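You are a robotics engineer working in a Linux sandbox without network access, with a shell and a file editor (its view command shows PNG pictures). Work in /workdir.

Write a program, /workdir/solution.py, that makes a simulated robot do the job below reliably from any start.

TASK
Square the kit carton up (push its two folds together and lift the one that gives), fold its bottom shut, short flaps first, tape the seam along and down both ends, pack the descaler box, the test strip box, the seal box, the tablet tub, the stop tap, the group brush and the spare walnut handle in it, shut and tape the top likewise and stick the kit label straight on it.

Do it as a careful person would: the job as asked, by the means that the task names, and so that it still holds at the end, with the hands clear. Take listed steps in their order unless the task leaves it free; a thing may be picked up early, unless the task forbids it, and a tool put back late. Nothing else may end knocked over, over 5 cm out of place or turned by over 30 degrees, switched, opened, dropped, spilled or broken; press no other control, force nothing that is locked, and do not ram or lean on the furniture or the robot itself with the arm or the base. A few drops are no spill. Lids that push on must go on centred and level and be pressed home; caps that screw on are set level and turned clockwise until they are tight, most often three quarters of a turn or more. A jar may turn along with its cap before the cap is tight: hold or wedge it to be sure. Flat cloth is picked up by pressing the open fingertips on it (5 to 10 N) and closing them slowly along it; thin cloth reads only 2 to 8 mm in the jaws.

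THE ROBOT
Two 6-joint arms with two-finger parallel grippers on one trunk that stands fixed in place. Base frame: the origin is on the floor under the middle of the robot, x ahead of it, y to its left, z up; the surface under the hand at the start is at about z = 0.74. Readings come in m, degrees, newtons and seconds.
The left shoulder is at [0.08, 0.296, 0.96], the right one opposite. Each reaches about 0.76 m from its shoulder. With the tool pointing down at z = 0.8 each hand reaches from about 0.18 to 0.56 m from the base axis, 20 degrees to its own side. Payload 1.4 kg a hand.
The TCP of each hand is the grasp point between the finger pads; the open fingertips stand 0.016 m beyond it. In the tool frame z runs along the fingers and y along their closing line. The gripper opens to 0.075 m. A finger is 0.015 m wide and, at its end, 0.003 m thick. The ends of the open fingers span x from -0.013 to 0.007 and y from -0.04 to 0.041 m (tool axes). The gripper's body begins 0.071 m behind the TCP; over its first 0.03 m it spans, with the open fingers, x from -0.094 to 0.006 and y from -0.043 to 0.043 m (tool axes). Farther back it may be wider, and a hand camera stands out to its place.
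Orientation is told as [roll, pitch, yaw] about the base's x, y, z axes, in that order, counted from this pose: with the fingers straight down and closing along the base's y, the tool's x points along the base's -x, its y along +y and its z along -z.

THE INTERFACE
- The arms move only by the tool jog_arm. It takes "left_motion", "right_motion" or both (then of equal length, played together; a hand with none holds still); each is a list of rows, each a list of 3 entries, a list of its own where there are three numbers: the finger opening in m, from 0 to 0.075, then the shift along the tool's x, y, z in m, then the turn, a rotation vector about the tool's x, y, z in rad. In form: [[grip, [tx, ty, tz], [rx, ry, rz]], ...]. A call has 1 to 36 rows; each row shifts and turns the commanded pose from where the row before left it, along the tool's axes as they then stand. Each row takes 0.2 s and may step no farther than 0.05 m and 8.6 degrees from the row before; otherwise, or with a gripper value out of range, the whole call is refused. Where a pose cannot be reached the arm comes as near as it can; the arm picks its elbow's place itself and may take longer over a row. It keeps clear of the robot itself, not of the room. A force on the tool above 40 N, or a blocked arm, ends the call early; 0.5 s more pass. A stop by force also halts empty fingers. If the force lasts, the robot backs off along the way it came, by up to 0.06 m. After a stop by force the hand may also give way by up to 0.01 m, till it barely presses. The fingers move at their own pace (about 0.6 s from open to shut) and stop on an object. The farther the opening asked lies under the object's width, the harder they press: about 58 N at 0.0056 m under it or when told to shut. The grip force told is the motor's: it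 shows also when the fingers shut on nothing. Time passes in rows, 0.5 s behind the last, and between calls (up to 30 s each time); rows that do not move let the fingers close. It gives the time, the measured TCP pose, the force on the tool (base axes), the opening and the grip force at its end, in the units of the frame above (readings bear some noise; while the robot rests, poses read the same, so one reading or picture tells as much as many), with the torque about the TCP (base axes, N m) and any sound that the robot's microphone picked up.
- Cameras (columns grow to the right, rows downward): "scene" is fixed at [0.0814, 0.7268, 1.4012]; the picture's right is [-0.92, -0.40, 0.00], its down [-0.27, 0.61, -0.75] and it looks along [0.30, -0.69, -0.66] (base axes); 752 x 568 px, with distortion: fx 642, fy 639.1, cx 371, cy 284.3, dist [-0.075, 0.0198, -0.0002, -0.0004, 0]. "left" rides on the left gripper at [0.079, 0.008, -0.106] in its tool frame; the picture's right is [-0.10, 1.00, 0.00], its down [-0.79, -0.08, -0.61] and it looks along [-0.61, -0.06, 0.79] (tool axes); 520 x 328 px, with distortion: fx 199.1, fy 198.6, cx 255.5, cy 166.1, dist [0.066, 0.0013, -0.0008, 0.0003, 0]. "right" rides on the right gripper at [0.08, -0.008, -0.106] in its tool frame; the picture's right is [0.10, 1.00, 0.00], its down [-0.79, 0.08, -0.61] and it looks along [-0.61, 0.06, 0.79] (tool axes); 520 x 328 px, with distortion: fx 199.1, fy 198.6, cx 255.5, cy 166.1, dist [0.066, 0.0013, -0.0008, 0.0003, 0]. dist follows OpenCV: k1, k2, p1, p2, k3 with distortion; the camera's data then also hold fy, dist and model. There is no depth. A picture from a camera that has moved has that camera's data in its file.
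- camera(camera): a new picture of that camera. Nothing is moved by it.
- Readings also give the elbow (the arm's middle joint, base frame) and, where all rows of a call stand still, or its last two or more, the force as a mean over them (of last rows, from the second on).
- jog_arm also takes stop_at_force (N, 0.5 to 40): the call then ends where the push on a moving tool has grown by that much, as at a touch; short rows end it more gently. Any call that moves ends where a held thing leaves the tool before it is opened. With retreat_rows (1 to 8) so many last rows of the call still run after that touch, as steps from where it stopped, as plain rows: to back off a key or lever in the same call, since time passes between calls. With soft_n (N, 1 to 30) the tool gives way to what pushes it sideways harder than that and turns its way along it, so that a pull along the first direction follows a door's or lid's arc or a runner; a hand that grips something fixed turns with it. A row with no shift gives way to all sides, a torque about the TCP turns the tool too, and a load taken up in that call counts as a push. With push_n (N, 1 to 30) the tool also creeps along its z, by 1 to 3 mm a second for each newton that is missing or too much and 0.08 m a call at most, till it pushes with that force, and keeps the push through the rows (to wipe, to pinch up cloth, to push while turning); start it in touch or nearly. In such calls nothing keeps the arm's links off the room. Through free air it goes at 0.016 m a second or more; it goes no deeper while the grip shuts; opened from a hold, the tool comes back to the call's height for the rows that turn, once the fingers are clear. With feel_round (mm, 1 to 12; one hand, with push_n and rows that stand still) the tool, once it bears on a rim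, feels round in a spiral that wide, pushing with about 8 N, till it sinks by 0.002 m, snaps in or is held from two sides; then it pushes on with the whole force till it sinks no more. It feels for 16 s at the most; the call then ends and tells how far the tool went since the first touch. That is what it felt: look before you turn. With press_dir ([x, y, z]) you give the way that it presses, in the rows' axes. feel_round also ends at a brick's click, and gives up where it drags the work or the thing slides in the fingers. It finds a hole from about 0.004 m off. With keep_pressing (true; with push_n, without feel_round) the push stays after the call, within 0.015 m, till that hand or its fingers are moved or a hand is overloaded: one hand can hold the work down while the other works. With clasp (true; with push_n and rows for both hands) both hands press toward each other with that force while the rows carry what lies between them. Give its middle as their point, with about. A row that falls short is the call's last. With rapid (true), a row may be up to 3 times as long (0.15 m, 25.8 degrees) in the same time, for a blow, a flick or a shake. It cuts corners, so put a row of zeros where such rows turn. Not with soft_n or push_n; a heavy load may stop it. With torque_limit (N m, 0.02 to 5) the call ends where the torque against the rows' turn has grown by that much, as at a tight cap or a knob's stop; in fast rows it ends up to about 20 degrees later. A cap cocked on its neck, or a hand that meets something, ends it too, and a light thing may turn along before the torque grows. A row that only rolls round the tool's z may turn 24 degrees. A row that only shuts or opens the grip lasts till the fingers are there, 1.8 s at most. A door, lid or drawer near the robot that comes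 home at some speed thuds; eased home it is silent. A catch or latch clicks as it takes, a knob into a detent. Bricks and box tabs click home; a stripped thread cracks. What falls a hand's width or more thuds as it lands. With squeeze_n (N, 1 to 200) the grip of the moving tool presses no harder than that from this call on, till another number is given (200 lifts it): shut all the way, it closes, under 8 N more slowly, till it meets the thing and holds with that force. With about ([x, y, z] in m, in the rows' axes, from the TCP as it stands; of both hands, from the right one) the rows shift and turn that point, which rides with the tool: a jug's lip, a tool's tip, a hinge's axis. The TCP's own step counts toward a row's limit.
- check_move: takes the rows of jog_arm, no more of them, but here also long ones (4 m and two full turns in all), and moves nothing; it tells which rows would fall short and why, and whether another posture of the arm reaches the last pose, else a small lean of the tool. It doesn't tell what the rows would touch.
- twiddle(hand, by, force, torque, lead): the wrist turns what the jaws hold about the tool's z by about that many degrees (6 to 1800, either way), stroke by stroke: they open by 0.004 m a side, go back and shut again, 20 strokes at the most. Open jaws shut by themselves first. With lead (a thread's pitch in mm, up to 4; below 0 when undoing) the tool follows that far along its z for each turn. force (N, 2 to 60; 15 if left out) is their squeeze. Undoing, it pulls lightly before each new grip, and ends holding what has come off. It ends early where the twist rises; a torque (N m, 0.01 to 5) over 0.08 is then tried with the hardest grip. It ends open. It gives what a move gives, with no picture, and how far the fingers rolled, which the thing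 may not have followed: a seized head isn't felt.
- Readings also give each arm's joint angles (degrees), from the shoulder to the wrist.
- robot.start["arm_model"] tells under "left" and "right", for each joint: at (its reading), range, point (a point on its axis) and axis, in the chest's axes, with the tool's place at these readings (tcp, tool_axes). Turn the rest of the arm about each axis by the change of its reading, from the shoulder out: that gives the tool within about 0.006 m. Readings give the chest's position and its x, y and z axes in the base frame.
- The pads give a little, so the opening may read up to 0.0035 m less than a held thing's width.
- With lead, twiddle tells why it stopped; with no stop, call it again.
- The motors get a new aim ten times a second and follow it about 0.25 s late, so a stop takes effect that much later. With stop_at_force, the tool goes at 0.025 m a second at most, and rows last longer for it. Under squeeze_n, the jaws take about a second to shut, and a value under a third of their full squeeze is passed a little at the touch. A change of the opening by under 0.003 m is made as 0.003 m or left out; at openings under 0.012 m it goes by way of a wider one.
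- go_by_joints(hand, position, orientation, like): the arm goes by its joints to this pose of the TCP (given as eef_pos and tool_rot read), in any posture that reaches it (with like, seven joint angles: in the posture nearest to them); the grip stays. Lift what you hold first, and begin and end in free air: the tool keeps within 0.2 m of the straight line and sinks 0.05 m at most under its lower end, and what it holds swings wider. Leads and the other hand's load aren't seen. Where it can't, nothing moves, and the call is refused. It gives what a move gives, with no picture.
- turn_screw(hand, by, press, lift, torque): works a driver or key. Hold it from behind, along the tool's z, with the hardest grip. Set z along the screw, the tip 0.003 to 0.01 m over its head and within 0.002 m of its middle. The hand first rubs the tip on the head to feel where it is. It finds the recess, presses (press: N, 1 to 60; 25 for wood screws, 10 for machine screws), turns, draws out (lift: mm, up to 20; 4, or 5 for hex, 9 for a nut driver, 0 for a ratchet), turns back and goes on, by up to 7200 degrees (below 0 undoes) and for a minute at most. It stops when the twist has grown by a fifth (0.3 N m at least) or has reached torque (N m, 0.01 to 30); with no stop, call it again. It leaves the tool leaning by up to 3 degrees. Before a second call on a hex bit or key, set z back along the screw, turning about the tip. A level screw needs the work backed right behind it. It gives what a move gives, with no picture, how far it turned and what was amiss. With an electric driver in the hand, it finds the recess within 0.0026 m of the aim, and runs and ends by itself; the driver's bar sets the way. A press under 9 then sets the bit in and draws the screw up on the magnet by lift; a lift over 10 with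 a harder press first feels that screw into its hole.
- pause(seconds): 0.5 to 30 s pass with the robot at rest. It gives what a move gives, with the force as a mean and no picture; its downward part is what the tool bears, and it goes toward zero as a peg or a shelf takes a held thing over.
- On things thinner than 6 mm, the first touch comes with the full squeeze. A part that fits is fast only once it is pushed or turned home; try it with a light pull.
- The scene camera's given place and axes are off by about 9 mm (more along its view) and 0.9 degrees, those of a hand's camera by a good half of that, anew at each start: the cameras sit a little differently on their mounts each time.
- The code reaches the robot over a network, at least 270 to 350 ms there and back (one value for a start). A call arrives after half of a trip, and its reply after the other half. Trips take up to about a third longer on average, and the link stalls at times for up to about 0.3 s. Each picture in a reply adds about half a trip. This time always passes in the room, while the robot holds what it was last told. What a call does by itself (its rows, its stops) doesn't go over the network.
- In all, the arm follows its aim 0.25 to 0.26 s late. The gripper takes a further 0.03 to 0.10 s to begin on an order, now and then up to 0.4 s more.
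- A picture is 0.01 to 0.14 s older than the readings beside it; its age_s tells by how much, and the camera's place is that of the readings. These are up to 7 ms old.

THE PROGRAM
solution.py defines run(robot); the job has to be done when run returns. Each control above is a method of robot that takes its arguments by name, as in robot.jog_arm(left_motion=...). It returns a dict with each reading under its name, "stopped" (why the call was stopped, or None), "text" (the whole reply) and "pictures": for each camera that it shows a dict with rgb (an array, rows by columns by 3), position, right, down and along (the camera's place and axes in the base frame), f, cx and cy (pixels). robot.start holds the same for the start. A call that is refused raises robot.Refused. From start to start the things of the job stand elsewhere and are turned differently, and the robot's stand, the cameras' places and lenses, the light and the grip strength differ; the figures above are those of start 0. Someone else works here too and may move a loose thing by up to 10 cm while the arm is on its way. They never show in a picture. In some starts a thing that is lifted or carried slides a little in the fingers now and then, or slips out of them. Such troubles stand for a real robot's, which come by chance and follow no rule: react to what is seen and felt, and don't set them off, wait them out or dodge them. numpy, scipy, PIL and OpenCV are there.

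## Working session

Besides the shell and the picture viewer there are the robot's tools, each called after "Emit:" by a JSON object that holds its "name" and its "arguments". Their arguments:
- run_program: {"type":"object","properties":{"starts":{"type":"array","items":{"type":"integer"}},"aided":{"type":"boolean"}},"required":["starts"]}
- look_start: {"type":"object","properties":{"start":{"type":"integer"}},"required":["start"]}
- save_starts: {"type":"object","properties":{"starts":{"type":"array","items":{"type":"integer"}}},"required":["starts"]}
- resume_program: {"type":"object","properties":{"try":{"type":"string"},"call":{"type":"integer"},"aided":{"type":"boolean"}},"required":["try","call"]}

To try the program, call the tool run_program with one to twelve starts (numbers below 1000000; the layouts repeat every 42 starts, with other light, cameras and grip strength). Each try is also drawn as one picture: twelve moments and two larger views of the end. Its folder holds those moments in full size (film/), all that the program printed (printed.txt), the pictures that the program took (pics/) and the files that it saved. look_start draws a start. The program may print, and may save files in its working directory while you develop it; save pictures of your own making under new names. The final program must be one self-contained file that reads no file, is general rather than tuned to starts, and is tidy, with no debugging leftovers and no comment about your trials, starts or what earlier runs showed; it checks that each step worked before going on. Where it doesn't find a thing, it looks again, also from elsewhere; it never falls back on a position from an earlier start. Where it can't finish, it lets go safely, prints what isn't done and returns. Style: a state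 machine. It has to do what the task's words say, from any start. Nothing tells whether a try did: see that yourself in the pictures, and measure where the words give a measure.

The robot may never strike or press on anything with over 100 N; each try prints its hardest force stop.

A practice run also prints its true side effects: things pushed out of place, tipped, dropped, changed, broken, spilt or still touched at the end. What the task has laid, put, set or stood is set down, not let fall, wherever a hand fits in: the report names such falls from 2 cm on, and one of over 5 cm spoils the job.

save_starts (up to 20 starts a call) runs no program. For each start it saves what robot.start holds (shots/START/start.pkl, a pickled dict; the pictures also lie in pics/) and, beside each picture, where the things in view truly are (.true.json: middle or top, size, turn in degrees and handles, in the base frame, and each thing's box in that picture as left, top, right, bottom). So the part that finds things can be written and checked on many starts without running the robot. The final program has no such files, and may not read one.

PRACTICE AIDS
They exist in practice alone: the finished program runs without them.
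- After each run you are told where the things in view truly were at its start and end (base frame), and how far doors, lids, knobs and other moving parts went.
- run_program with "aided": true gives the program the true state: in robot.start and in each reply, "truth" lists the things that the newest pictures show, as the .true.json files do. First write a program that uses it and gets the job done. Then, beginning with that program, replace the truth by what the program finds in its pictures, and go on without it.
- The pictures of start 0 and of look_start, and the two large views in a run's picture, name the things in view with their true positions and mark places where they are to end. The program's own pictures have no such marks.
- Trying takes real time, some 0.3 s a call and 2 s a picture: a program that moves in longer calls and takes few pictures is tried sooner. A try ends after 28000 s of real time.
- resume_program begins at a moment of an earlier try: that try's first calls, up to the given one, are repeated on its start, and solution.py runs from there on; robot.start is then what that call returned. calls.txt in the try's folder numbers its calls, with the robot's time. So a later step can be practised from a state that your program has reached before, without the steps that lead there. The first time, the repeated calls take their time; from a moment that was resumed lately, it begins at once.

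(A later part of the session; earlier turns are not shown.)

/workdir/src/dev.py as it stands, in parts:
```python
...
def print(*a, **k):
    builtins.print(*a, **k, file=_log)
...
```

```bash
cd /workdir && cat src/survey.py | sed -n 60,170p; cat src/dev.py exp/g5.py exp/g7.py mk.sh
```

```text
            self.swing(hand, pose)
            self.pause(0.5)
            pictures.append(self.picture(hand))
        return pictures

    def overview(self, hand):
        """Poses from which a hand's camera shows its half of the table."""
        s = hand.arm.side
        return [view_of(on_table((x, s * y)), 0.36, s * azimuth, elevation) for x, y, azimuth, elevation in
                ((0.28, 0.0, -40, 72), (0.48, 0.0, -30, 65), (0.6, 0.22, -10, 60), (0.3, 0.3, 0, 76), (0.45, 0.45, 20, 68))]

    def calibrate(self):
        """Looks at the room from many postures and learns from it where cameras and hands truly are."""
        self.park(self.left, self.right)
        pictures = [self.picture()]
        chance = np.random.default_rng(int(self.reply["time_s"] // 60) + 1)
        for hand in self.hands.values():
            poses = self.overview(hand)
            while len(poses) < 16:
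                target = chance.uniform((0.45, -0.25, TABLE), (0.85, 0.25, 0.95))
                way = target - chance.uniform((0.15, -0.15, 0.92), (0.55, 0.5, 1.25)) * [1, hand.arm.side, 1]
                elevation = np.degrees(np.arcsin(-way[2] / norm(way)))
                pose = view_of(target, norm(way), bearing(way), elevation, chance.uniform(-100, 100))
                if hand.arm.reach(pose) > 8 and self.room(hand, hand.arm.inverse(pose))[0] > 0.04:
                    poses.append(pose)
            pictures += self.tour(hand, poses)
            self.park(hand)
        if self.calibration.fit(pictures) < 1000:
            raise Trouble("the cameras could not be calibrated")
        for hand in self.hands.values():
            hand.arm = self.calibration.arm(hand.name)
            hand.aim = hand.arm.forward(hand.wanted)
        for name in Calibration.PLACE:
            self.table_tones[name] = table_tone([picture for picture in pictures if picture.name == name])
        for picture in pictures:
            classify(picture, self.table_tones[picture.name])
        self.edges = table_edges(pictures)
        return pictures

    def spot(self, thing, pictures, near=vec(0.5, 0), within=0.6):
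        """Whether the pictures show a thing round this place. If so, it is known to be there."""
        big = [other.block() for other in self.standing_about([thing]) if other not in self.items]
        if thing in self.items and self.carton is not None and self.carton.standing:
            big.append(grown(self.carton.block(), 0.005))

        def allowed(points):
            return np.all([self.on_the_table(points, -0.02)] + [distance_to(points, obstacle) > 0 for obstacle in big], 0)
        return thing.find(pictures, near, within, allowed)

    def seek(self, *things, pictures=()):
        """Finds things wherever they are, if need be in new pictures from all round."""
        missing = [thing for thing in things if not (pictures and self.spot(thing, pictures))]
        pictures = []
        for hand in self.hands.values():
            if missing and not len(hand.held):
                poses = [pose + (self.clear_height() - min(pose.tip[2], self.clear_height())) * Z for pose in self.overview(hand)]
                pictures += self.tour(hand, [pose for pose in poses if self.ease({hand: [pose]}) > 0.005])
                self.park(hand)
                missing = [thing for thing in missing if not (pictures and self.spot(thing, pictures))]
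        if missing:
            raise Trouble("not found: " + ", ".join(thing.name for thing in missing))

    def clear_height(self):
        return TABLE + 0.05 + (self.carton.block()[2][2] if self.carton else 0.1)

    def take_view(self, hand, points, farthest=0.4, aside=0.12):
        """Takes a hand, so far to its own side of them, to where its camera shows these points."""
        self.make_way(hand, 0.0)
        s, middle = hand.arm.side, (points.min(0) + points.max(0)) / 2
        poses = {choice: view_of(middle + s * choice[0] * Y, farthest - choice[1], -s * choice[2], choice[3], dip=choice[4])
                 for choice in product((0.0, 0.12), (0, 0.05, 0.1), range(-45, 91, 15), (38, 50, 62, 74), (14, 24))}
        choices = [choice for choice, pose in poses.items() if s * (pose.p - middle)[1] > aside]
        choice, _ = self.easiest(choices, lambda choice: {hand: [poses[choice]]}, gap=OPEN, cost=lambda choice:
                                 0.05 * (1 - in_view(poses[choice], points)) + choice[1] / 20 + abs(choice[3] - 62) / 4000)
        self.swing(hand, poses[choice].opened(OPEN))

    def look_for(self, hand, thing):
        """Looks for a thing round the place where it was, and then everywhere."""
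        self.take_view(hand, thing.block()[0] + thing.size[2] * Z + CORNERS * vec(0.1, 0.1, 0), 0.34, aside=-1.0)
        self.pause(0.5)
        if not self.spot(thing, [self.picture(hand), self.picture()], thing.at, 0.13):
            self.seek(thing)

    def carton_picture(self, hand):
        """A picture that counts less beyond the table, where floor and room may have the carton's colour."""
        picture, (near, far) = self.picture(hand), self.edges
        table = block((near + far) / 2, 0, (*(far - near - 0.016), 0.001))
        picture.trust = 0.25 + 0.75 * picture.facing([table, self.leaflet.block()])
        return picture

    def see_carton(self):
        """Looks at the carton from both sides: it is as expected, or else like the other guess that fits best."""
        expected = [self.carton, *self.or_else]
        pictures, hands = [], [hand for hand in self.hands.values() if not hand.holds]
        for attempt, farthest in enumerate((0.4, 0.5, 0.45)):
            for hand in hands:
                self.take_view(hand, np.vstack(self.carton.parts()), farthest)
            self.pause(0.5)
            pictures = pictures[-3:] + [self.carton_picture(hand) for hand in (*hands, None)]
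            guesses = [*expected, *(guess.sought(pictures) for guess in expected if attempt)]
            fits = [guess.fitted(pictures) for guess in guesses]
            carton, fit = max(fits, key=lambda pair: pair[1].support * (1.012 if pair is fits[0] else 1.0))
            agreement = fit.agreement * min(fit.views, 1.0)
            if agreement > 0.65:
                self.carton = carton
            if agreement > 0.8:
                self.or_else = []
                return pictures
        raise Trouble("the carton does not look as it should")




import builtins, sys, pickle, os, traceback, time
_log = open("log.txt", "w", buffering=1)
def print(*a, **k):
    builtins.print(*a, **k, file=_log)
np.set_printoptions(suppress=True,linewidth=200,precision=4)
def angle_between(Ra, Rb):
    return np.degrees(norm(rotvec(Ra.T @ Rb)))
def start_no(): return int(os.path.basename(os.getcwd()).split('start')[-1].split('_')[0])
TRUTH={};FRESH=set();NCALL=[0]
def show(rig,tag="",*hands):
    s=f"{NCALL[0]} {rig.reply['time_s']:.0f}s {tag}"
    for h in hands:
        P=h.pose;s+=f" | {h.name[0]} {P.p.round(3)} off{((P.p-h.aim.p)*1000).round(0).astype(int)} {angle_between(P.R,h.aim.R):.0f}d g{h.gap*1000:.0f}"
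    print(s,rig.heard.strip(),parts());rig.heard=""
def theta():
    w=[TRUTH[n]['now'] if 'back' not in n else 180-TRUTH[n]['now'] for n in FRESH if n.endswith(' wall')]
    return w[0] if w else None
def parts():
    T=TRUTH;s=""
    if 'kit carton' in FRESH: t=T['kit carton'];s+=f"y{t['yaw']:.0f} t{t['tilt']:.0f} "
    if theta() is not None: s+=f"th={theta():.0f} "
    for n in sorted(FRESH):
        if 'flap' in n and abs(T[n]['now'])>=2: s+="".join(w[0] for w in n.split()[2:4])+f"={T[n]['now']:.0f} "
    return s
_rec=open("rec.pkl","wb");_take=Rig.take
def _dtake(self,reply):
    NCALL[0]+=1
    if 'truth' in reply: FRESH.clear();FRESH.update(t['name'] for t in reply['truth']);TRUTH.update({t['name']:t for t in reply['truth']})
    if 'out of reach' in reply['text']: print('!!',[l[:150] for l in reply['text'].split('\n') if 'out of reach' in l])
    r=_take(self,reply)
    pickle.dump(dict(n=NCALL[0],state={h.name:(h.pose.p,h.pose.R,h.aim.p,h.aim.R,h.torque) for h in self.hands.values()},**{k:v for k,v in reply.items() if k not in('pictures','text')}),_rec);_rec.flush()
    return r
Rig.take=_dtake
_play=Rig.play
def _dplay(self,paths,**o):
    for h,P in paths.items():
        k=[h.arm.reach(p) for p in P];i=int(np.argmin(k))
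        if k[i]<-4: print('!! reach',NCALL[0],h.name,i,len(P),round(k[i],1),P[i].p.round(3),None if k[i]==-50 else h.arm.inverse(P[i]).round())
    return _play(self,paths,**o)
Rig.play=_dplay
def dump_pictures(pics,name):
    pickle.dump([dict(p.__dict__) for p in pics],open(name,'wb'))
import types as _t
_M=sys.modules['sol']=_t.ModuleType('sol')
for _n,_c in list(globals().items()):
    if isinstance(_c,type) and _c.__module__==__name__: _c.__module__='sol';setattr(_M,_n,_c)
TN={'tape gun':'blue tape gun','label':'kit label'}
def thing_err(t):
    g=TRUTH.get(TN.get(t.name,t.name))
    if not g or t.at is None: return '?'
    e=(t.at-vec(*(g.get('handles') or [g['centre']])[0]))[:2]*1000
    return f"{e[0]:.0f},{e[1]:.0f},{wrap(t.yaw-g['yaw'],180)*(len(t.yaws)>1):.0f}"+(f" TILT{g['tilt']}" if g['tilt']>8 else '')
def carton_err(c):
    W=np.array([p[0] for p in c.panels()[::3]]);E=[]
    for n in ('kit carton','kit carton left wall','kit carton right wall','kit carton back wall'):
        if n in FRESH: d=W-TRUTH[n]['centre'];E.append(d[norm(d).argmin()]*1000)
    return f"{I(c.at[:2])} y{c.yaw:.0f} s{c.skew:.0f} f{c.folds[0]:.0f}/{c.folds[2]:.0f} err {np.mean(E,0).round().astype(int)} max {norm(E).max():.0f}" if E else f'{c.values} ?'
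def _wrap(cls,name,after):
    f=getattr(cls,name)
    def g(self,*a,**k):
        r=f(self,*a,**k);after(self,r,*a,**k);return r
    g.__name__=name;setattr(cls,name,g)
_fitted=Carton.fitted;LASTFIT=[[],0]
def _dfit(self,pictures):
    r=_fitted(self,pictures);LASTFIT[0]=pictures;r[0].__dict__['q']=r[1].agreement;return r
Carton.fitted=_dfit
_see=Watcher.see_carton
def _dsee(self):
    ex=[self.carton,*self.or_else];D=lambda c:{k:v for k,v in c.__dict__.items() if k!='q'}
    try: return _see(self)
    finally:
        print(f"{NCALL[0]} SEE q{self.carton.__dict__.get('q',0):.2f} n{len(LASTFIT[0])}",carton_err(self.carton),parts())
        pickle.dump(dict(pics=[dict(p.__dict__,trust=np.float16(p.trust)) for p in LASTFIT[0]],expected=[D(c) for c in ex],got=D(self.carton),truth={n:TRUTH[n] for n in FRESH}),open(f'see_{NCALL[0]}.pkl','wb'))
Watcher.see_carton=_dsee
FITS=[Fit(0)]
_wrap(Thing,'fit',lambda s,r,*a:FITS.append(r))
def lastq():
    f=max(FITS,key=lambda f:f.agreement*min(f.views,1));FITS[:]=[Fit(0)];return f'q{f.agreement:.2f} v{f.views:.1f}'
def _spot(self,r,t,pics,*a):
    q=lastq()
    if len(pics)<=10 or not r:
        print(f"{NCALL[0]} spot {t.name[-10:]} {r} {q} {thing_err(t)}")
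        if len(pics)<=10: pickle.dump(dict(pics=[dict(p.__dict__) for p in pics],name=t.name,truth={n:TRUTH[n] for n in FRESH}),open(f'spot_{NCALL[0]}.pkl','wb'))
_wrap(Watcher,'spot',_spot)
_wrap(Carrier,'take_up',lambda s,r,h,t,g:print(f"{NCALL[0]} took {r} {h.name[0]} z{g.pose.R[:,2].round(1)} tw{g.twist:.0f} gap{h.gap*1000:.0f}"))
_sd=Carrier.set_down
def _dsd(self,h,*a):
    t=h.holds[0];_sd(self,h,*a);print(f"{NCALL[0]} set {t.at[:2].round(2)} {thing_err(t)}",self.heard.strip());self.heard=''
Carrier.set_down=_dsd
for _n in 'slide break_open push_square roll steer fold_short crease_short bend_long press_long'.split():
    _wrap(Folder,_n,lambda s,r,*a,_n=_n,**k:show(s,_n))
def snapshot(job,state):
    d={k:v for k,v in job.__dict__.items() if k not in('robot','reply','step')}
    pickle.dump((d,state,NCALL[0],dict(TRUTH)),open(f'state_{NCALL[0]}_{state}.pkl','wb'))
def drive(robot,stop=None,resume=None,first=None,limit=150,troubles=7):
    job=Job(robot);state=job.survey
    if resume:
        if isinstance(resume,dict): resume=resume[start_no()]
        import glob
        d,name,NCALL[0],T=pickle.load(open(sorted(glob.glob('/workdir/runs/%s_start%d/state_%d_*.pkl'%(resume[0],start_no(),resume[1])),key=os.path.getmtime)[-1],'rb'));TRUTH.update(T)
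        for new,old in zip([job.gun,job.label,job.leaflet]+job.items,[d['gun'],d['label'],d['leaflet']]+d['items']):
            old.__dict__.update({k:v for k,v in new.__dict__.items() if k not in('at','yaw','home','readied')})
        d.pop('troubles',0);d.pop('fit',0);d.pop('tape_votes',0)
        if 'or_else' not in d: d.pop('to_do')
        if 'gun_home' in d: d['gun'].home=d.pop('gun_home')
        job.__dict__.update(d)
        for h in job.hands.values():
            if h.holds and h.holds[1]: h.holds[1].__dict__.setdefault('width',h.holds[0].width)
        name={'check_tape':'check_flaps'}.get(name,name) if resume[0]<='085' else name
        state=getattr(job,first or (resume[2] if len(resume)>2 else name))
        for h in job.hands.values(): h.__dict__.setdefault('unsure',False)
    count=[0,0]
    def step(state):
        print(f"== {NCALL[0]} {job.reply['time_s']:.0f}s {state.__name__}");snapshot(job,state.__name__)
        count[0]+=1;count[1]+=state.__name__=='recover'
        if state.__name__==stop or count[0]>limit or count[1]>troubles: return None
        def traced():
            try: return state()
            except (Trouble,robot.Refused): raise
            except Exception: print(traceback.format_exc()[-700:]);raise
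        traced.__name__=state.__name__
        was=job.interrupted;nxt=Job.step(job,traced)
        if state==job.recover: job.interrupted=was
        if state.__name__=='survey' and job.bench: print('edges',job.edges,'bench',job.bench.values[:3],carton_err(job.carton),[thing_err(t) for t in job.standing_about()])
        return nxt
    job.step=step
    if not job.work(state): print('GIVE UP');job.work(job.give_up)
    print('to do',job.to_do)
    return job
_wrap(Folder,'pin_down',lambda s,r,o,h:print(f'{NCALL[0]} pin {o:.3f} h{r*1000:.1f} off',((s.left.pose.p-s.left.aim.p)*1000).round().astype(int)))


def true_roller(rig):
    g=TRUTH.get('blue tape gun')
    if 'blue tape gun' not in FRESH or not g.get('handles'): return None
    G=rig.right.pose.R@rig.right.holds[1].pose.R.T;hp=vec(*g['handles'][0]);a=unit(G@vec(0.0937,0.0177,0));b=unit(vec(*g['centre'])-hp)
    return hp+Rot.from_rotvec(np.cross(a,b)).as_matrix()@G@(ROLLER*[1,1,0])
I=lambda v:' '.join(f'{x*1000:.0f}' for x in v)
_slog=open('stroke.txt','w',buffering=1)
def _stroke(s,r,along,up,pitch,push=0,down=0,pressing=None):
    print=lambda *a:builtins.print(*a,file=_slog)
    t=true_roller(s.rig);t='' if t is None else 'true '+I(seam_axes(s.carton)@(t-s.carton.top))
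    w=TRUTH.get('kit carton') if 'kit carton' in FRESH else None
    c=I(seam_axes(s.carton)@(vec(*w['centre'])-s.carton.panels()[0][0])) if w and norm(vec(*w['centre'])-s.carton.panels()[0][0])<.08 else I(seam_axes(s.carton)@(vec(*w['centre'])-s.carton.panels()[6][0])) if w else ''
    print(NCALL[0],f"[{I((along,up))}] a{pitch:.0f} H{push:.0f} V{down:.0f} at {I(r)} {t} g{s.rig.right.gap*1000:.0f} C {c}",s.rig.reply.get('heard') or '')
_wrap(Stroke,'to',_stroke)
def look_ends(job):
    if "DRY" in globals(): return
    c=job.carton
    for h in job.hands.values():
        if h.holds: continue
        P=[view_of(c.top-h.arm.side*0.1*c.along-0.02*Z,d,c.yaw+(0 if h.name=='left' else 180)+a,e,dip=26) for d in(.2,.16) for a in(0,-20,20,-40,40) for e in(40,50,30,60)]
        p,_=job.easiest(range(len(P)),lambda k:{h:[P[k]]},lambda k:k/2000,gap=OPEN);job.swing(h,P[p].opened(OPEN));job.pause(.5)
        cv2.imwrite(f'end_{NCALL[0]}_{h.name}.png',job.picture(h).rgb[::-1,::-1,::-1]);job.park(h)

def _confirm(t,r,p):
    print(f"{NCALL[0]} conf {t.name[-10:]} {r} {lastq()} {thing_err(t)}")
    if not r: pickle.dump(dict(pics=[dict(q.__dict__) for q in p],name=t.name,at=(t.at,t.yaw),truth={n:TRUTH[n] for n in FRESH}),open(f'conf_{NCALL[0]}.pkl','wb'))
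_wrap(Thing,'confirm',_confirm)
_li=Packer.lower_in
def _dli(s,way):
    t,g=s.left.holds;_li(s,way);c=s.carton;A=np.array([c.along,c.across,Z]);T=TRUTH.get(t.name)
    print(NCALL[0],'inside',t.name[-10:],(I(A@(vec(*T['centre'])-c.at)),round(wrap(T['yaw']-c.yaw,180)),T['tilt']) if t.name in FRESH else '?',s.heard.strip());s.heard=''
Packer.lower_in=_dli
_lg=Carrier.let_go
def _dlg(s,h,gap):
    if h.holds and norm(h.pose.p-h.aim.p)>0.006: show(s,'let go',h)
    _lg(s,h,gap)
Carrier.let_go=_dlg
def _label(s,tag):
    g=TRUTH.get('kit label');c=s.carton
    if g: print(NCALL[0],tag,I(np.array([c.along,c.across,Z])@(vec(*g['centre'])-c.top)),g['yaw'],g['foot_top_z'],parts()[:12])
for _n in 'peel_label lay_label wipe_label'.split(): _wrap(Labeller,_n,lambda s,r,*a,_n=_n:_label(s,_n))
_wrap(Labeller,'label_on_top',lambda s,r,p:print(NCALL[0],'label seen',r and (I(np.array([s.carton.along,s.carton.across])@(r[0]-s.carton.top)),round(r[1],1))))
VOTES=[];_ts=tape_shows
def tape_shows(pictures,*a):
    r=_ts(pictures,*a);VOTES.append(r);LASTFIT[0]=pictures;return r
def _th(s,r):
    print(NCALL[0],'tape',r,[''.join('.T'[int(v)] for v in V) for V in VOTES[-3:]],parts());P=LASTFIT[0]
    pickle.dump(dict(pics=[dict(p.__dict__) for p in P],expected=[],got=s.carton.__dict__,truth={n:TRUTH[n] for n in FRESH}),open(f'tape_{NCALL[0]}.pkl','wb'))
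    cv2.imwrite(f'end_{NCALL[0]}.png',np.hstack([p.rgb[::-1,::-1,::-1] for p in P[:-1]] or [P[0].rgb]))
if 'DRY' not in globals(): _wrap(Taper,'tape_holds',_th)

_wrap(Carrier,'drag_in',lambda s,r,h,t:print(NCALL[0],'dragged',t.name,t.at,t.yaw,thing_err(t)))
_wrap(Rig,'anchor',lambda s,r,h:show(s,'ANCHOR',h))
_tu=Carrier.take_up
def _dtu(s,h,t,g):
    print(f"{NCALL[0]} take {t.name[-10:]} {h.name[0]} at{t.at[:2].round(2)} el{h.arm.solve(g.at(*g.seat(t)))[2]:.0f} w{g.width*1000:.0f} lean{np.degrees(np.arcsin(g.pose.R[2,0])):.0f} tilt{np.degrees(np.arcsin(g.pose.R[2,1])):.0f}")
    return _tu(s,h,t,g)
Carrier.take_up=_dtu
_sg=Rig.set_grip
def _dsg(s,h,gap,**o):
    _sg(s,h,gap,**o)
    if gap==0 and 'squeeze_n' in o: show(s,'shut',h)
Rig.set_grip=_dsg

_wrap(Packer,'shift_tub',lambda s,r,h:print(NCALL[0],'SHIFTED TUB',h.name,'tablet tub' in FRESH,I(np.array([s.carton.along,s.carton.across,Z])@(vec(*TRUTH['tablet tub']['centre'])-s.carton.at))))
_ma=Carrier.move_anywhere
def _dma(s,t,k): print(NCALL[0],'ANYWHERE',t.name);_ma(s,t,k)
Carrier.move_anywhere=_dma
def run(robot):
    drive(robot)
def run(robot):
    job=drive(robot,resume={25:('093',827)},stop='press_long_flaps',troubles=3,limit=10)
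#!/bin/bash
# usage: mk.sh exp.py  -> solution.py from the parts plus an experiment
cd /workdir; cat $(cat src/ORDER | sed 's#^#src/#') src/dev.py "$@" src/devtail.py > solution.py && python3 -m py_compile solution.py
```

```bash
cd /workdir && sed -n '/def tidy_job/,$p' lib.py; ls runs | tail -12; for s in 37 40; do echo == $s; cat runs/096_start$s/printed.txt | head -20; grep -n -i 'snap\|rip' runs/096_start$s/calls.txt | cut -c1-110 | head -8; wc -l runs/096_start$s/calls.txt; done; tail -3 runs/096_start40/calls.txt | cut -c1-200; cat src/devtail.py
```

```text
def tidy_job(run,s):
    import os
    f=f'/workdir/tmp/tj_{run}_{s}.pkl';r=_R();r.start=pickle.load(open(f'/workdir/shots/{s}/start.pkl','rb'));J=Job(r)
    if not os.path.exists(f):
        names=sorted((x[:-4] for x in os.listdir(f'/workdir/runs/{run}_start{s}/pics') if x.endswith('png')),key=lambda x:int(x.split('_')[0]))
        names=[n for n in names if int(n.split('_')[0])>0][:33]
        P=[tidy_pic(run,s,n) for n in names]
        for p in P:
            for o in J.hands.values():
                if o.name!=p.name: m,rr=o.balls(o.arm.solve(parked(o)));p.hide(m[0],rr)
        n=J.calibration.fit(P)
        tt={k:table_tone([p for p in P if p.name==k]) for k in Calibration.PLACE}
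        for p in P: classify(p,tt[p.name])
        J.edges=table_edges(P);J.spot(J.leaflet,P);J.spot(J.label,P)
        pickle.dump((J.calibration.errors,tt,J.edges,(J.leaflet.at,J.leaflet.yaw),(J.label.at,J.label.yaw)),open(f,'wb'))
    J.calibration.errors,J.table_tones,J.edges,(J.leaflet.at,J.leaflet.yaw),(J.label.at,J.label.yaw)=pickle.load(open(f,'rb'))
    for h in J.hands.values(): h.arm=J.calibration.arm(h.name)
    return J
def tidy_see(J,run,s,n):
    """the pictures of one look, from call n on"""
    fs=sorted(x[:-4] for x in os.listdir(f'/workdir/runs/{run}_start{s}/pics') if x.endswith('png') and n<=int(x.split('_')[0])<=n+2)
    P=[tidy_pic(run,s,f) for f in fs];J.calibration.apply(P)
    for p in P:
        for o in P:
            if o.hand is not None and o is not p: m,r=arm_balls(J.hands[o.name].arm,o.hand.q,hand_balls(OPEN));p.hide(m[0],r)
        classify(p,J.table_tones[p.name]);near,far=J.edges
        p.trust=0.25+0.75*p.facing([block((near+far)/2,0,(*(far-near-0.016),0.001)),J.leaflet.block()])
    return P
095_start66
095_start9
096_start32
096_start33
096_start34
096_start35
096_start36
096_start37
096_start38
096_start39
096_start40
096_start41
== 37
Trouble in pack: the move was stopped: stopped in row 5 (left hand): the held thing left the tool; the commanded pose is now the measured one
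Trouble in check_tape: the move was stopped: stopped in row 6 (right hand): the force on the tool passed its limit at 41 N (the readings are from after the stop); the commanded pose is now the measured one
Trouble in check_tape: the move was stopped: stopped in row 5 (left hand): the arm was blocked; the commanded pose is now the measured one
Trouble in tape_seam: the move was stopped: stopped in row 5 (right hand): the held thing left the tool; the commanded pose is now the measured one
Trouble in check_tape: the move was stopped: stopped in row 6 (right hand): the force on the tool passed its limit at 43 N (the readings are from after the stop); the commanded pose is now the measured one
Trouble in check_tape: the move was stopped: stopped in row 5 (left hand): the arm was blocked; the commanded pose is now the measured one
Trouble in check_tape: the move was stopped: stopped in row 5 (left hand): the arm was blocked; the commanded pose is now the measured one
Not done: fold and tape the top, stick the label straight on
1443 runs/096_start37/calls.txt
== 40
Trouble in pack: the move was stopped: stopped in row 3 (left hand): the held thing left the tool; the commanded pose is now the measured one
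Trouble in check_tape: the move was stopped: stopped in row 6 (right hand): the force on the tool passed its limit at 42 N (the readings are from after the stop); the commanded pose is now the measured one
Trouble in check_tape: the move was stopped: stopped in row 1 (right hand): the force on the tool passed its limit at 40 N (the readings are from after the stop); the commanded pose is now the measured one
Trouble in face_carton: the move was stopped: stopped in row 5 (right hand): the arm was blocked; the commanded pose is now the measured one
Trouble in face_carton: the move was stopped: stopped in row 1 (left hand): the arm was blocked (arm near the other arm); the commanded pose is now the measured one
Not done: fold and tape the top, stick the label straight on
1588 runs/096_start40/calls.txt
1586 2683.9 s camera
1587 2685.3 s jog_arm
1588 2686.8 s jog_arm

_run=run
def run(robot):
    import traceback
    try: _run(robot)
    except Exception: print(traceback.format_exc()[-900:])
```

```bash
cd /workdir && sed -n 1,100p src/fold.py; sed -n '/^class Carton/,/^class /p' src/things.py | head -150
```

```text
# ---------------------------------------------------------------- squaring, turning and folding the carton

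ASIDE, FORK_ASIDE = 0.047, 0.035      # how far on the near side of the middle the fingers touch short flaps and folds


def flap_axes(inward, edge, lean_in, lean_along):
    """The tool across a flap, fingers down; they lean to point inward and along its edge."""
    return turn(np.cross(inward, Z), lean_in) @ turn(np.cross(edge, Z), lean_along) @ tool_axes(-Z, -edge)


def on_flap(carton, inward, fold, radius, outside=0.0):
    """The point on an upper flap's middle line at this radius from its hinge, and the way it moves in folding."""
    short = abs(inward @ carton.along) > 0.7
    hinge = carton.middle + (SHORT_HINGE if short else LONG_HINGE) * Z - ((LENGTH if short else WIDTH) + BOARD) / 2 * inward
    way = cos(fold) * inward - sin(fold) * Z
    return hinge + radius * (cos(fold) * Z + sin(fold) * inward) - outside * way, way


def press_pose(hand, point):
    """Shut fingers that stand on a point. The farther and higher it is, the more they lean."""
    reach = point - hand.arm.base
    out = heading(bearing(reach))
    return tip_at(point, tool_axes(-Z + np.interp(norm(reach[:2]) + 0.6 * reach[2], (0.36, 0.52), (0.2, 0.6)) * out, -out))


def fork_pose(carton, skew, depth):
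    """The open right hand with the fold that lifts on its lower finger, `depth` from the tip."""
    u, pitch = carton.along, 68
    slope = lambda degrees: cos(degrees) * u + sin(degrees) * Z
    touch = (carton.at + LENGTH / 2 * u + BOARD * Z - FORK_ASIDE * carton.across + WIDTH * slope(skew)
             + BOARD * slope(skew - 90) - depth * slope(max(skew, pitch)))
    fingers = np.interp(skew, (60, 125), (0.3, 0.4)) * carton.across - slope(pitch)
    return tip_at(touch + OPEN / 2 * slope(pitch + 90), tool_axes(fingers, -carton.across)), touch


def pin_pose(carton, outside, height):
    """The left hand's shut fingers at the near edge, where the lower flap stands out from under the upper one."""
    u, w = carton.along, carton.across
    return tip_at(carton.at - 0.03 * u - (LONG_HINGE + FLAP + outside) * w + height * Z, tool_axes(-Z + 0.47 * w + 0.27 * u, -u))


def stop_pose(carton, away=0.0, height=0.001, lean=37):
    """The left hand's shut fingers against the fold that stays down."""
    u, w = carton.along, carton.across
    return tip_at(carton.at - (LENGTH / 2 + away) * u - FORK_ASIDE * w + height * Z, tool_axes(sin(lean) * u - cos(lean) * Z, -w))


def clasp_pose(hand, point, u, pitch, away=0.0):
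    """Shut fingers on a short wall; the point is the middle between both hands."""
    s = hand.arm.side
    lean = turn(-u, pitch) @ np.cross(Z, u)
    return tip_at(point - s * (LENGTH / 2 + BOARD / 2 + away) * u, tool_axes(cos(74) * lean + sin(74) * s * u, s * u))


def short_pinch(hand, carton, raised=0.0):
    """The fingers on both sides of the upright short flap on this hand's side."""
    edge = heading(carton.yaw + carton.skew)
    inward = hand.arm.side * np.cross(edge, Z)
    point = carton.middle + (SHORT_HINGE + FLAP - 0.02 + raised) * Z - hand.arm.side * (LENGTH + BOARD) / 2 * carton.along
    return Pose(point, flap_axes(inward, edge, 0, 20))


def short_push(hand, carton, fold, force=0.0):
    """The end of the outer finger's pad on a short flap. As the hand sinks, it keeps near the near long flap,
    which then fits in under the camera's arm."""
    inward = hand.arm.side * carton.along
    touch, way = on_flap(carton, inward, fold, 0.06, BOARD / 2)
    touch = touch + 0.002 * inward - np.interp(fold, (0, 45), (0.02, ASIDE)) * carton.across
    R = flap_axes(inward, carton.across, np.interp(fold, (0, 60, 90, 130), (0, 22, 22, 12)), np.interp(fold, (60, 110), (12, 0)))
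    gap = np.interp(fold, (70, 105), (0.045, 0.016))
    return tip_at(touch + gap / 2 * np.sign(R[:, 1] @ inward) * R[:, 1], R).opened(gap).pushing(force * way, touch)


def short_ready(hand, carton, raised=0.0):
    """The fingers on both sides of a short flap or above it, not yet touching it."""
    inward = hand.arm.side * carton.along
    tip = short_push(hand, carton, 0).tip - 0.014 * inward + raised * Z
    return tip_at(tip, flap_axes(inward, carton.across, 0, 12 + 160 * raised)).opened(0.045)


def astride(hand, carton, depth, gap, clear=0.0):
    """Open fingers astride a short wall: the outer one so far clear of it, the inner one on its folded flap."""
    inward = hand.arm.side * carton.along
    middle = on_flap(carton, inward, 0, -depth)[0] + ((gap - BOARD) / 2 - clear) * inward - ASIDE * carton.across
    return tip_at(middle, flap_axes(inward, carton.across, 0, np.interp(depth, (-0.05, 0.0), (15, 0)))).opened(gap)


def long_pinch(carton, side, fold, depth=0.03, lead=0.0):
    """The left hand's fingers on both sides of the near (side 1) or far (side -1) long flap."""
    inward = side * carton.across
    return tip_at(on_flap(carton, inward, fold, FLAP - depth)[0], flap_axes(inward, carton.along, -fold - lead, 25))


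def long_push(hand, carton, fold, force=0.0):
    """Shut fingers on a long flap: the left ones on the far flap, the right ones on the near flap."""
    s, u = hand.arm.side, carton.along
    inward = -s * carton.across
    touch, way = on_flap(carton, inward, fold, np.interp(fold, (30, 90), (0.07, 0.064)), BOARD / 2)
    fingers = -Z + 0.4 * inward + 0.9 * u if s > 0 else -Z + 0.7 * inward - 0.4 * u
    touch = touch - s * np.interp(fold, (35, 55, 85), (0.015, 0.025, 0.04)) * u
class Carton:
    """The carton's pose and shape. Its long walls run along `yaw`, to the right, and meet the short ones at
    `skew` degrees. Lying, `at` is under the lowest wall's middle; standing, under the tube's middle.
    `folds` tells how far the near, right, far and left flap are folded at the end that is up, or lying, that
    faces the robot. `shut` tells whether the other end is closed."""
    at: np.ndarray
    yaw: float
    skew: float = 2.0
    standing: bool = False
    folds: tuple = (0.0, 0.0, 0.0, 0.0)
    shut: bool = False
    labelled: bool = False

    @property
    def along(self):
        return heading(self.yaw)

    @property
    def across(self):
        return heading(self.yaw + 90)

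    @property
    def middle(self):
        if self.standing:
            return self.at + (LONG_HINGE + (BOARD / 2 if self.shut else FLAP)) * Z
        return self.at + BOARD * Z + WIDTH / 2 * (cos(self.skew) * self.along + sin(self.skew) * Z)

    @property
    def top(self):
        return self.middle + (LONG_HINGE + BOARD / 2) * Z

    @property
    def values(self):
        return vec(*self.at[:2], self.yaw, self.skew, *self.folds[::2])

    def changed(self, values):
        return replace(self, at=on_table(values), yaw=values[2], skew=float(np.clip(values[3], 1, 135)),
                       folds=(min(values[4], 90.0), self.folds[1], min(values[5], 90.0), self.folds[3]))

    def moved(self, x, y, yaw):
        return replace(self, at=on_table((x, y)), yaw=yaw)

    def near(self, other, distance, degrees):
        return norm(self.at - other.at) < distance and abs(self.yaw - other.yaw) < degrees

    def towards(self, other, share):
        return self.changed(self.values + share * (other.values - self.values))

    def way_to(self, *goals):
        """This carton on its way to these places in turn, in small steps."""
        way = [self]
        for goal in goals:
            count = int(max(norm(goal.at - way[-1].at) / 0.012, abs(goal.yaw - way[-1].yaw) / 4)) + 1
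            way += [way[-1].towards(goal, share) for share in np.arange(1, count + 1) / count]
        return way

    def panels(self):
        """Walls and flaps, each as its middle, its axes and half its extent."""
        u, middle = self.along, self.middle
        axis, normal = (Z, self.across) if self.standing else (-self.across, Z)
        e = cos(self.skew) * u + sin(self.skew) * normal
        panels = []
        for way, length, offset, hinge, fold in zip((u, e, -u, -e), (LENGTH, WIDTH) * 2,
                                                    (-WIDTH * e, LENGTH * u, WIDTH * e, -LENGTH * u),
                                                    (LONG_HINGE, SHORT_HINGE) * 2, self.folds):
            inward = np.cross(axis, way)
            wall = middle + offset / 2 - BOARD / 2 * inward
            panels.append((wall, np.column_stack([way, axis, inward]), vec(length / 2, hinge, BOARD / 2)))
            for end, angle in ((axis, fold), (-axis, 90.0 * self.shut)):
                flap = cos(angle) * end + sin(angle) * inward
                panels.append((wall + hinge * end + FLAP / 2 * flap, np.column_stack([way, flap, np.cross(way, flap)]),
                               vec(length / 2 - 0.002, FLAP / 2, BOARD / 2)))
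        return panels

    def parts(self):
        return [middle + CORNERS * half @ axes.T for middle, axes, half in self.panels()]

    def block(self):
        local = (np.vstack(self.parts()) - self.at) @ turn(Z, self.yaw)
        low, high = local.min(0), local.max(0)
        return block(self.at + turn(Z, self.yaw) @ (low + high) / 2, self.yaw, (*(high - low)[:2], high[2]))

    def fitted(self, pictures):
        """The carton like this one that suits the pictures best, and its fit."""
        tube, springing = self.folds[1] == 0 and not self.shut, self.folds[1] == 90 and self.folds[0] < 90
        steps = (0.008, 0.008, 3.0, 6.0 * tube, 10.0 * springing, 10.0 * springing)
        carton, materials = self, CARTON + ["white"] * self.labelled
        for _ in range(4):
            fit = fit_outline(lambda values: self.changed(values).parts(), carton.values, steps, pictures, materials, others=-0.6)
            before, carton = carton, self.changed(fit.values)
            if norm(carton.at - before.at) < 0.005:
                break
        return carton, fit

    def sought(self, pictures):
        """This carton at the place and turn, not far from its own, where the pictures show most of it."""
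        images = [evidence(picture, CARTON, -0.6) for picture in pictures]
        middles = grid(*(np.arange(-0.24, 0.25, 0.02) + middle for middle in self.at[:2])).reshape(-1, 3)
        points = np.vstack([middle + 0.8 * CORNERS[::2] * half @ axes.T for middle, axes, half in self.panels()]) - self.at
        turns = range(-40, 41, 8)
        worth = np.array([sum(picture.sample(image, middles[:, None] + points @ turn(Z, by).T).sum(1)
                              for picture, image in zip(pictures, images)) for by in turns])
        i, j = np.unravel_index(worth.argmax(), worth.shape)
        return self.moved(*middles[j, :2], self.yaw + turns[i])


def flat_carton(pictures, allowed):
    """Searches the table for the flat carton."""
    sheet = Thing("carton", ["cardboard"], [slab(-0.12, 0.29, 0.135, 0, 0.01)], (0.41, 0.27, 0.01), yaws=range(-135, -44, 6))
    x, y, yaw = sheet.guesses(pictures, vec(0.4, 0), 0.25, allowed)[0]
    return Carton(on_table((x, y)), yaw).fitted(pictures)
```

```bash
cd /workdir && for s in 37 40; do echo == $s; python3 - <<E
L=[l.split() for l in open('runs/096_start$s/calls.txt') if l[0].isdigit()]
run=0
for i,l in enumerate(L):
    if l[3]=='camera':
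        if run>45: print('run',L[i-run][0],L[i-run][1],'to',l[0],l[1],'| before:',' '.join(x[0]+x[3][0] for x in L[i-run-26:i-run]))
        run=0
    else: run+=1
E
done; head -3 runs/096_start40/calls.txt; ls runs/096_start40; sed -n '/^class Rig/,$p' src/motion.py | head -130
```

```text
== 37
run 394 733.1 to 474 869.4 | before: 368j 369j 370j 371j 372j 373j 374j 375j 376j 377j 378j 379j 380j 381p 382c 383c 384c 385j 386j 387p 388c 389c 390j 391p 392c 393c
run 544 989.9 to 635 1137.5 | before: 518j 519j 520j 521p 522c 523c 524c 525j 526j 527j 528j 529j 530j 531j 532j 533j 534j 535p 536c 537c 538c 539j 540j 541p 542c 543c
run 1059 1939.4 to 1141 2079.0 | before: 1033j 1034j 1035j 1036j 1037j 1038j 1039j 1040j 1041j 1042j 1043j 1044j 1045j 1046j 1047j 1048j 1049j 1050p 1051c 1052c 1053c 1054j 1055j 1056p 1057c 1058c
== 40
run 427 760.4 to 512 898.4 | before: 401j 402j 403j 404j 405j 406j 407j 408j 409j 410j 411j 412j 413j 414j 415j 416j 417j 418p 419c 420c 421c 422j 423j 424p 425c 426c
run 884 1589.1 to 975 1730.7 | before: 858j 859j 860j 861j 862j 863j 864j 865j 866j 867j 868j 869j 870j 871j 872j 873j 874j 875p 876c 877c 878c 879j 880j 881p 882c 883c
run 1133 1977.4 to 1216 2114.3 | before: 1107j 1108j 1109j 1110j 1111j 1112j 1113j 1114j 1115j 1116j 1117j 1118j 1119j 1120g 1121j 1122g 1123j 1124p 1125c 1126c 1127c 1128j 1129j 1130p 1131c 1132c
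run 1435 2452.0 to 1521 2589.7 | before: 1409j 1410g 1411j 1412p 1413c 1414c 1415c 1416j 1417j 1418j 1419j 1420j 1421j 1422j 1423j 1424j 1425j 1426p 1427c 1428c 1429c 1430j 1431j 1432p 1433c 1434c
1 1.1 s jog_arm
2 3.8 s jog_arm
3 4.1 s camera
calls.txt
film
film.png
pics
printed.txt
solution.py
class Rig:
    """The two arms, moved along paths of true poses."""

    def __init__(self, robot):
        self.robot = robot
        self.reply = robot.start
        self.hands = {name: Hand(name, robot.start) for name in HANDS}
        self.left, self.right = self.hands.values()
        self.heard = ""

    def obstacles(self, without=()):
        return []

    def take(self, reply):
        self.reply = reply
        self.heard += " " + str(reply.get("heard") or "")
        for hand in self.hands.values():
            hand.read(reply)
        return reply

    def other(self, hand):
        return self.hands[OTHER[hand.name]]

    def send(self, commands, carrying, options):
        """Sends the commands of one or both hands in as many rows and calls as they take.
        Unless something is carried, a thing that leaves the fingers does not end the move."""
        while len(next(iter(commands.values()))):
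            steps = {hand: [] for hand in commands}
            for together in zip(*commands.values()):
                legs = [(steps[hand][-1] if steps[hand] else hand.command, to) for hand, to in zip(commands, together)]
                count = max(len(line(*leg, 0.049, 8.5)) for leg in legs)
                for hand, leg in zip(commands, legs):
                    steps[hand] += line(*leg, count=count)
            motion = {hand.name + "_motion": hand.rows(steps[hand][:36]) for hand in commands}
            before = {hand: hand.reading.p for hand in self.hands.values()}
            reply = self.take(self.robot.jog_arm(**motion, **options))
            stopped, done = reply["stopped"], 36
            if stopped and (carrying or "left the tool" not in stopped):
                for hand, place in before.items():
                    if hand in commands or norm(hand.reading.p - place) > 0.003:
                        hand.restart()
                raise Trouble(f"the move was stopped: {stopped}")
            if stopped:
                done = int(re.search(r"row (\d+)", stopped).group(1))
            for hand in commands:
                if stopped:
                    hand.command, hand.unsure = hand.reading, True
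                elif f"{hand.name} hand out of reach" in reply["text"]:
                    hand.reckon()
            commands = {hand: steps[hand][done:] for hand in commands}

    def play(self, paths, carrying=False, **options):
        """Runs a path for one or both hands; the shorter one waits at its end."""
        n = max(map(len, paths.values()))
        self.send({hand: [hand.ask(pose) for pose in list(path) + [path[-1]] * (n - len(path))]
                   for hand, path in paths.items()}, carrying, options)

    def move(self, hand, *poses, step=0.03, turn_step=7.0, **options):
        """Straight lines through these poses."""
        corners = (hand.aim,) + poses
        self.play({hand: sum((line(a, b, step, turn_step) for a, b in zip(corners, poses)), [])}, **options)

    def both(self, poses, count=None, **options):
        """A straight line for each hand, at the same time."""
        count = count or max(len(line(hand.aim, pose)) for hand, pose in poses.items())
        self.play({hand: line(hand.aim, pose, count=count) for hand, pose in poses.items()}, **options)

    def track(self, paths, chunk=2, most=12.0, within=1.0, **options):
        """Follows the paths in short calls, and after each makes up for what has held the hands back.
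        At the end it goes on with that for a while, till they are so near to their aim."""
        count = max(map(len, paths.values()))
        for k in range(0, count + 4 * chunk, chunk):
            if k >= count and all(norm(hand.pose.p - hand.aim.p) < within for hand in paths):
                return
            self.play({hand: path[k:k + chunk] or path[-1:] for hand, path in paths.items()}, **options)
            for hand in paths:
                hand.correct(0.7, most)

    def settle(self, *hands, within=0.0015, **options):
        """Brings hands that hang free closer to their aim."""
        for _ in range(3):
            off = [hand for hand in hands if norm(hand.pose.p - hand.aim.p) > within and hand.arm.reach(hand.aim) > 1]
            if not off:
                return
            for hand in off:
                hand.correct(0.8, 4.0)
            self.play({hand: [hand.aim] for hand in off}, **options)

    def set_grip(self, hand, gap, **options):
        self.play({hand: [hand.aim.opened(gap)]}, **options)

    def room(self, hand, q, without=()):
        """The free room round an arm at these joint angles."""
        return clearance(*hand.balls(q), STAND + self.obstacles(without), self.other(hand).balls())

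    def ease(self, paths, without=(), gap=0.0, floor=-1.0, touch=0.0):
        """The least margin that these poses of one or both hands leave, to obstacles and, at 2.5 mm a degree,
        to the joints' limits. Once it is under `floor`, it isn't worked out further. Obstacles count as `touch` smaller."""
        least, angles = 0.04, {}
        for hand, poses in paths.items():
            least = min([least] + [hand.arm.reach(pose) / 400 for pose in poses])
            if least < max(floor, -0.1):
                return least
            angles[hand] = np.array([hand.arm.inverse(pose) for pose in poses])
        obstacles, balls = [(middle, axes, half - touch) for middle, axes, half in self.obstacles(without)], None
        for hand, q in angles.items():
            own = arm_balls(hand.arm, q, hand_balls(paths[hand][0].grip or gap, hand.held))
            least, balls = min(least, clearance(*own, STAND + obstacles, balls, low=True, sunk=touch).min()), own
        return least

    def easiest(self, choices, paths_of, cost=lambda choice: 0.0, **options):
        """The choice whose poses leave the most margin, less its cost; and that margin."""
        best, worth, margin = None, -1.0, -1.0
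        for choice in sorted(choices, key=cost):
            if 0.04 - cost(choice) <= worth:
                break
            ease = self.ease(paths_of(choice), floor=worth + cost(choice), **options)
            if ease - cost(choice) > worth:
                best, worth, margin = choice, ease - cost(choice), ease
        if best is None:
            raise Trouble("there is no room for the next move")
        return best, margin

    def anchor(self, hand):
        """Gives a free hand its command outright, so that the shifts of the rows count from there."""
        rot, hand.unsure = Rot.from_matrix(hand.command.R @ DOWN).as_euler("xyz", degrees=True), False
        with suppress(self.robot.Refused):
            self.take(self.robot.go_by_joints(hand=hand.name, position=hand.command.p.tolist(), orientation=rot.tolist(),
                                              like=self.reply[hand.name + "_joint angles"]))
```

```bash
cd /workdir && sed -n '1,/^class Rig/p' src/motion.py; sed -n '/def anchor/,$p' src/motion.py; sed -n 1,58p src/survey.py; ls tmp/tj_096*
```

```text
# ---------------------------------------------------------------- moving the arms

class Hand:
    """What is known of one hand: where it is meant to be and what it was last told."""

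    def __init__(self, name, start):
        self.name = name
        self.drawn, self.arm = Arm(name), TrueArm(name)
        self.empty()
        self.taken_from = None
        self.grip = min(OPEN, float(start[name + "_finger_gap"]))
        self.read(start)
        self.restart()

    def empty(self):
        """Holds no thing by any grasp: nothing to keep clear of the room, and no weight."""
        self.holds, self.held, self.load = None, NO_BALLS, (0.0, np.zeros(3))

    def read(self, reply):
        rot = Rot.from_euler("xyz", reply[self.name + "_tool_rot"], degrees=True).as_matrix() @ DOWN
        self.reading = Pose(vec(*reply[self.name + "_eef_pos"]), rot)
        self.q = self.drawn.inverse(self.reading)
        if self.q is None:
            self.q = np.delete(vec(*reply[self.name + "_joint angles"]), 2)
        self.gap = reply[self.name + "_finger_gap"]

    def restart(self):
        """Takes up from where the hand has come to rest, after the arm has made that its command."""
        self.command, self.wanted, self.unsure = self.reading, self.q, False
        self.drift, self.torque = np.zeros((2, 6))
        self.relax()

    def relax(self):
        """Aims at no more than staying where the hand is."""
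        self.aim, self.bias = self.pose, np.zeros(6)

    def reckon(self):
        """Works out from the joints what the arm is following, since it has not taken a command as given."""
        self.command = self.command_for(self.q, self.torque_at(self.q, replace(self.pose, wrench=self.aim.wrench)))
        self.unsure = True

    @property
    def pose(self):
        return self.arm.forward(self.q - GIVE * self.torque)

    def torque_at(self, q, pose):
        weight, middle = self.load
        return self.arm.jacobian(q) @ pose.pushing(weight * Z, pose.p + pose.R @ middle).wrench

    def command_for(self, q, torque):
        return self.drawn.forward(np.clip(q + torque / STIFFNESS + FRICTION * self.drift + self.bias, LOW + 0.5, HIGH - 0.5))

    def ask(self, pose):
        """The command that makes the soft joints come to rest at this pose, with its wrench and their friction."""
        q = self.arm.solve(pose)
        self.torque = self.torque_at(q, pose)
        q = q + GIVE * self.torque
        self.drift = np.clip(self.drift + (q - self.wanted) / 0.3, -1, 1)
        self.aim, self.wanted = replace(pose, grip=None), q
        return self.command_for(q, self.torque).opened(pose.grip)

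    def rows(self, commands):
        rows = []
        for to in commands:
            p, R = self.command.p, self.command.R
            self.grip = self.grip if to.grip is None else float(to.grip)
            rows.append([self.grip, (R.T @ (to.p - p)).tolist(), rotvec(R.T @ to.R).tolist()])
            self.command = to
        return rows

    def correct(self, gain, most):
        """Asks the joints for more where they have fallen behind, up to a force of about `most`."""
        bias = self.bias + gain * (self.wanted - self.q)
        levers = norm(self.arm.jacobian(self.q)[:, :3]) + 0.03
        self.bias = bias / max(1.0, (np.abs(bias) * STIFFNESS / levers).max() / most)

    def balls(self, q=None):
        return arm_balls(self.arm, self.q if q is None else q, hand_balls(max(self.grip, self.gap), self.held))


class Rig:
    def anchor(self, hand):
        """Gives a free hand its command outright, so that the shifts of the rows count from there."""
        rot, hand.unsure = Rot.from_matrix(hand.command.R @ DOWN).as_euler("xyz", degrees=True), False
        with suppress(self.robot.Refused):
            self.take(self.robot.go_by_joints(hand=hand.name, position=hand.command.p.tolist(), orientation=rot.tolist(),
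                                              like=self.reply[hand.name + "_joint angles"]))

    def swing(self, hand, pose, without=(), **options):
        """Takes a hand to this pose through free air."""
        if hand.unsure:
            self.anchor(hand)
        qa, qb = hand.arm.solve(hand.aim), hand.arm.solve(pose)
        corners = find_way(qa, qb, lambda q: self.room(hand, q, without))
        if corners is None:
            raise Trouble(f"no free way for the {hand.name} arm")
        path = []
        for a, b in zip(corners, corners[1:]):
            for n in range(1, 200):
                p, R = hand.arm.chain(np.linspace(a, b, n + 1))[:2]
                turns = np.degrees(norm(rotvec(R[1:] @ R[:-1].transpose(0, 2, 1))))
                if norm(np.diff(p, axis=0)).max() < 0.04 and turns.max() < 8:
                    break
            path += [Pose(*at) for at in zip(p[1:], R[1:])]
            path.append(path[-1])
        hand.bias = np.zeros(6)
        self.play({hand: path[:-2] + [pose]}, **options)
        if hand.unsure or norm(hand.pose.p - hand.arm.forward(qb).p) > 0.009:
            self.anchor(hand)
            self.play({hand: [pose]}, **options)

    def pause(self, seconds):
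        self.take(self.robot.pause(seconds=seconds))


# ---------------------------------------------------------------- looking

def parked(hand):
    return Pose(vec(0.27, 0.42 * hand.arm.side, 0.99), DOWN)


class Watcher(Rig):
    """The robot with what it has seen of the table."""

    def __init__(self, robot):
        super().__init__(robot)
        self.calibration = Calibration()
        self.table_tones, self.edges = {}, None
        self.carton, self.or_else, self.astray = None, [], []
        self.items = kit_items()
        self.gun, self.label, self.leaflet = tools()

    def standing_about(self, without=()):
        return [thing for thing in (self.gun, self.label, self.leaflet, *self.items)
                if thing.at is not None and thing not in without]

    def obstacles(self, without=()):
        if self.carton is None:
            return [block(vec(0.6, 0), 0, (0.9, 1.6, 0.1)), block(vec(0.82, 0), 0, (0.4, 1.0, 0.32))]
        blocks = [thing.block() for thing in self.standing_about(without)]
        if "opening" in without:
            return blocks + self.carton.panels()[::3] + self.carton.panels()[1::3]
        return blocks + [self.carton.block()] * ("carton" not in without)

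    def on_the_table(self, points, inside=0.0):
        return ((points[..., :2] > self.edges[0] + inside) & (points[..., :2] < self.edges[1] - inside)).all(-1)

    def picture(self, hand=None):
        name = hand.name if hand else "scene"
        picture = Picture(self.take({**self.reply, "heard": None, **self.robot.camera(camera=name)})["pictures"][name], hand)
        self.calibration.apply([picture])
        for other in self.hands.values():
            if other is not hand:
                middles, radii = other.balls()
                picture.hide(middles[0], radii)
        if name in self.table_tones:
            classify(picture, self.table_tones[name])
        return picture

    def park(self, *hands):
        for hand in hands:
            self.swing(hand, parked(hand))

    def make_way(self, hand, aside=0.25):
        """Parks the other arm, unless it is so far on its own side."""
        other = self.other(hand)
        if other.aim.p[1] * other.arm.side < aside and not other.holds:
            self.park(other)

    def tour(self, hand, poses):
        """Pictures from these poses, taken in a short order."""
        pictures, poses = [], list(poses)
        while poses:
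tmp/tj_096_34.pkl
tmp/tj_096_37.pkl
tmp/tj_096_40.pkl
```

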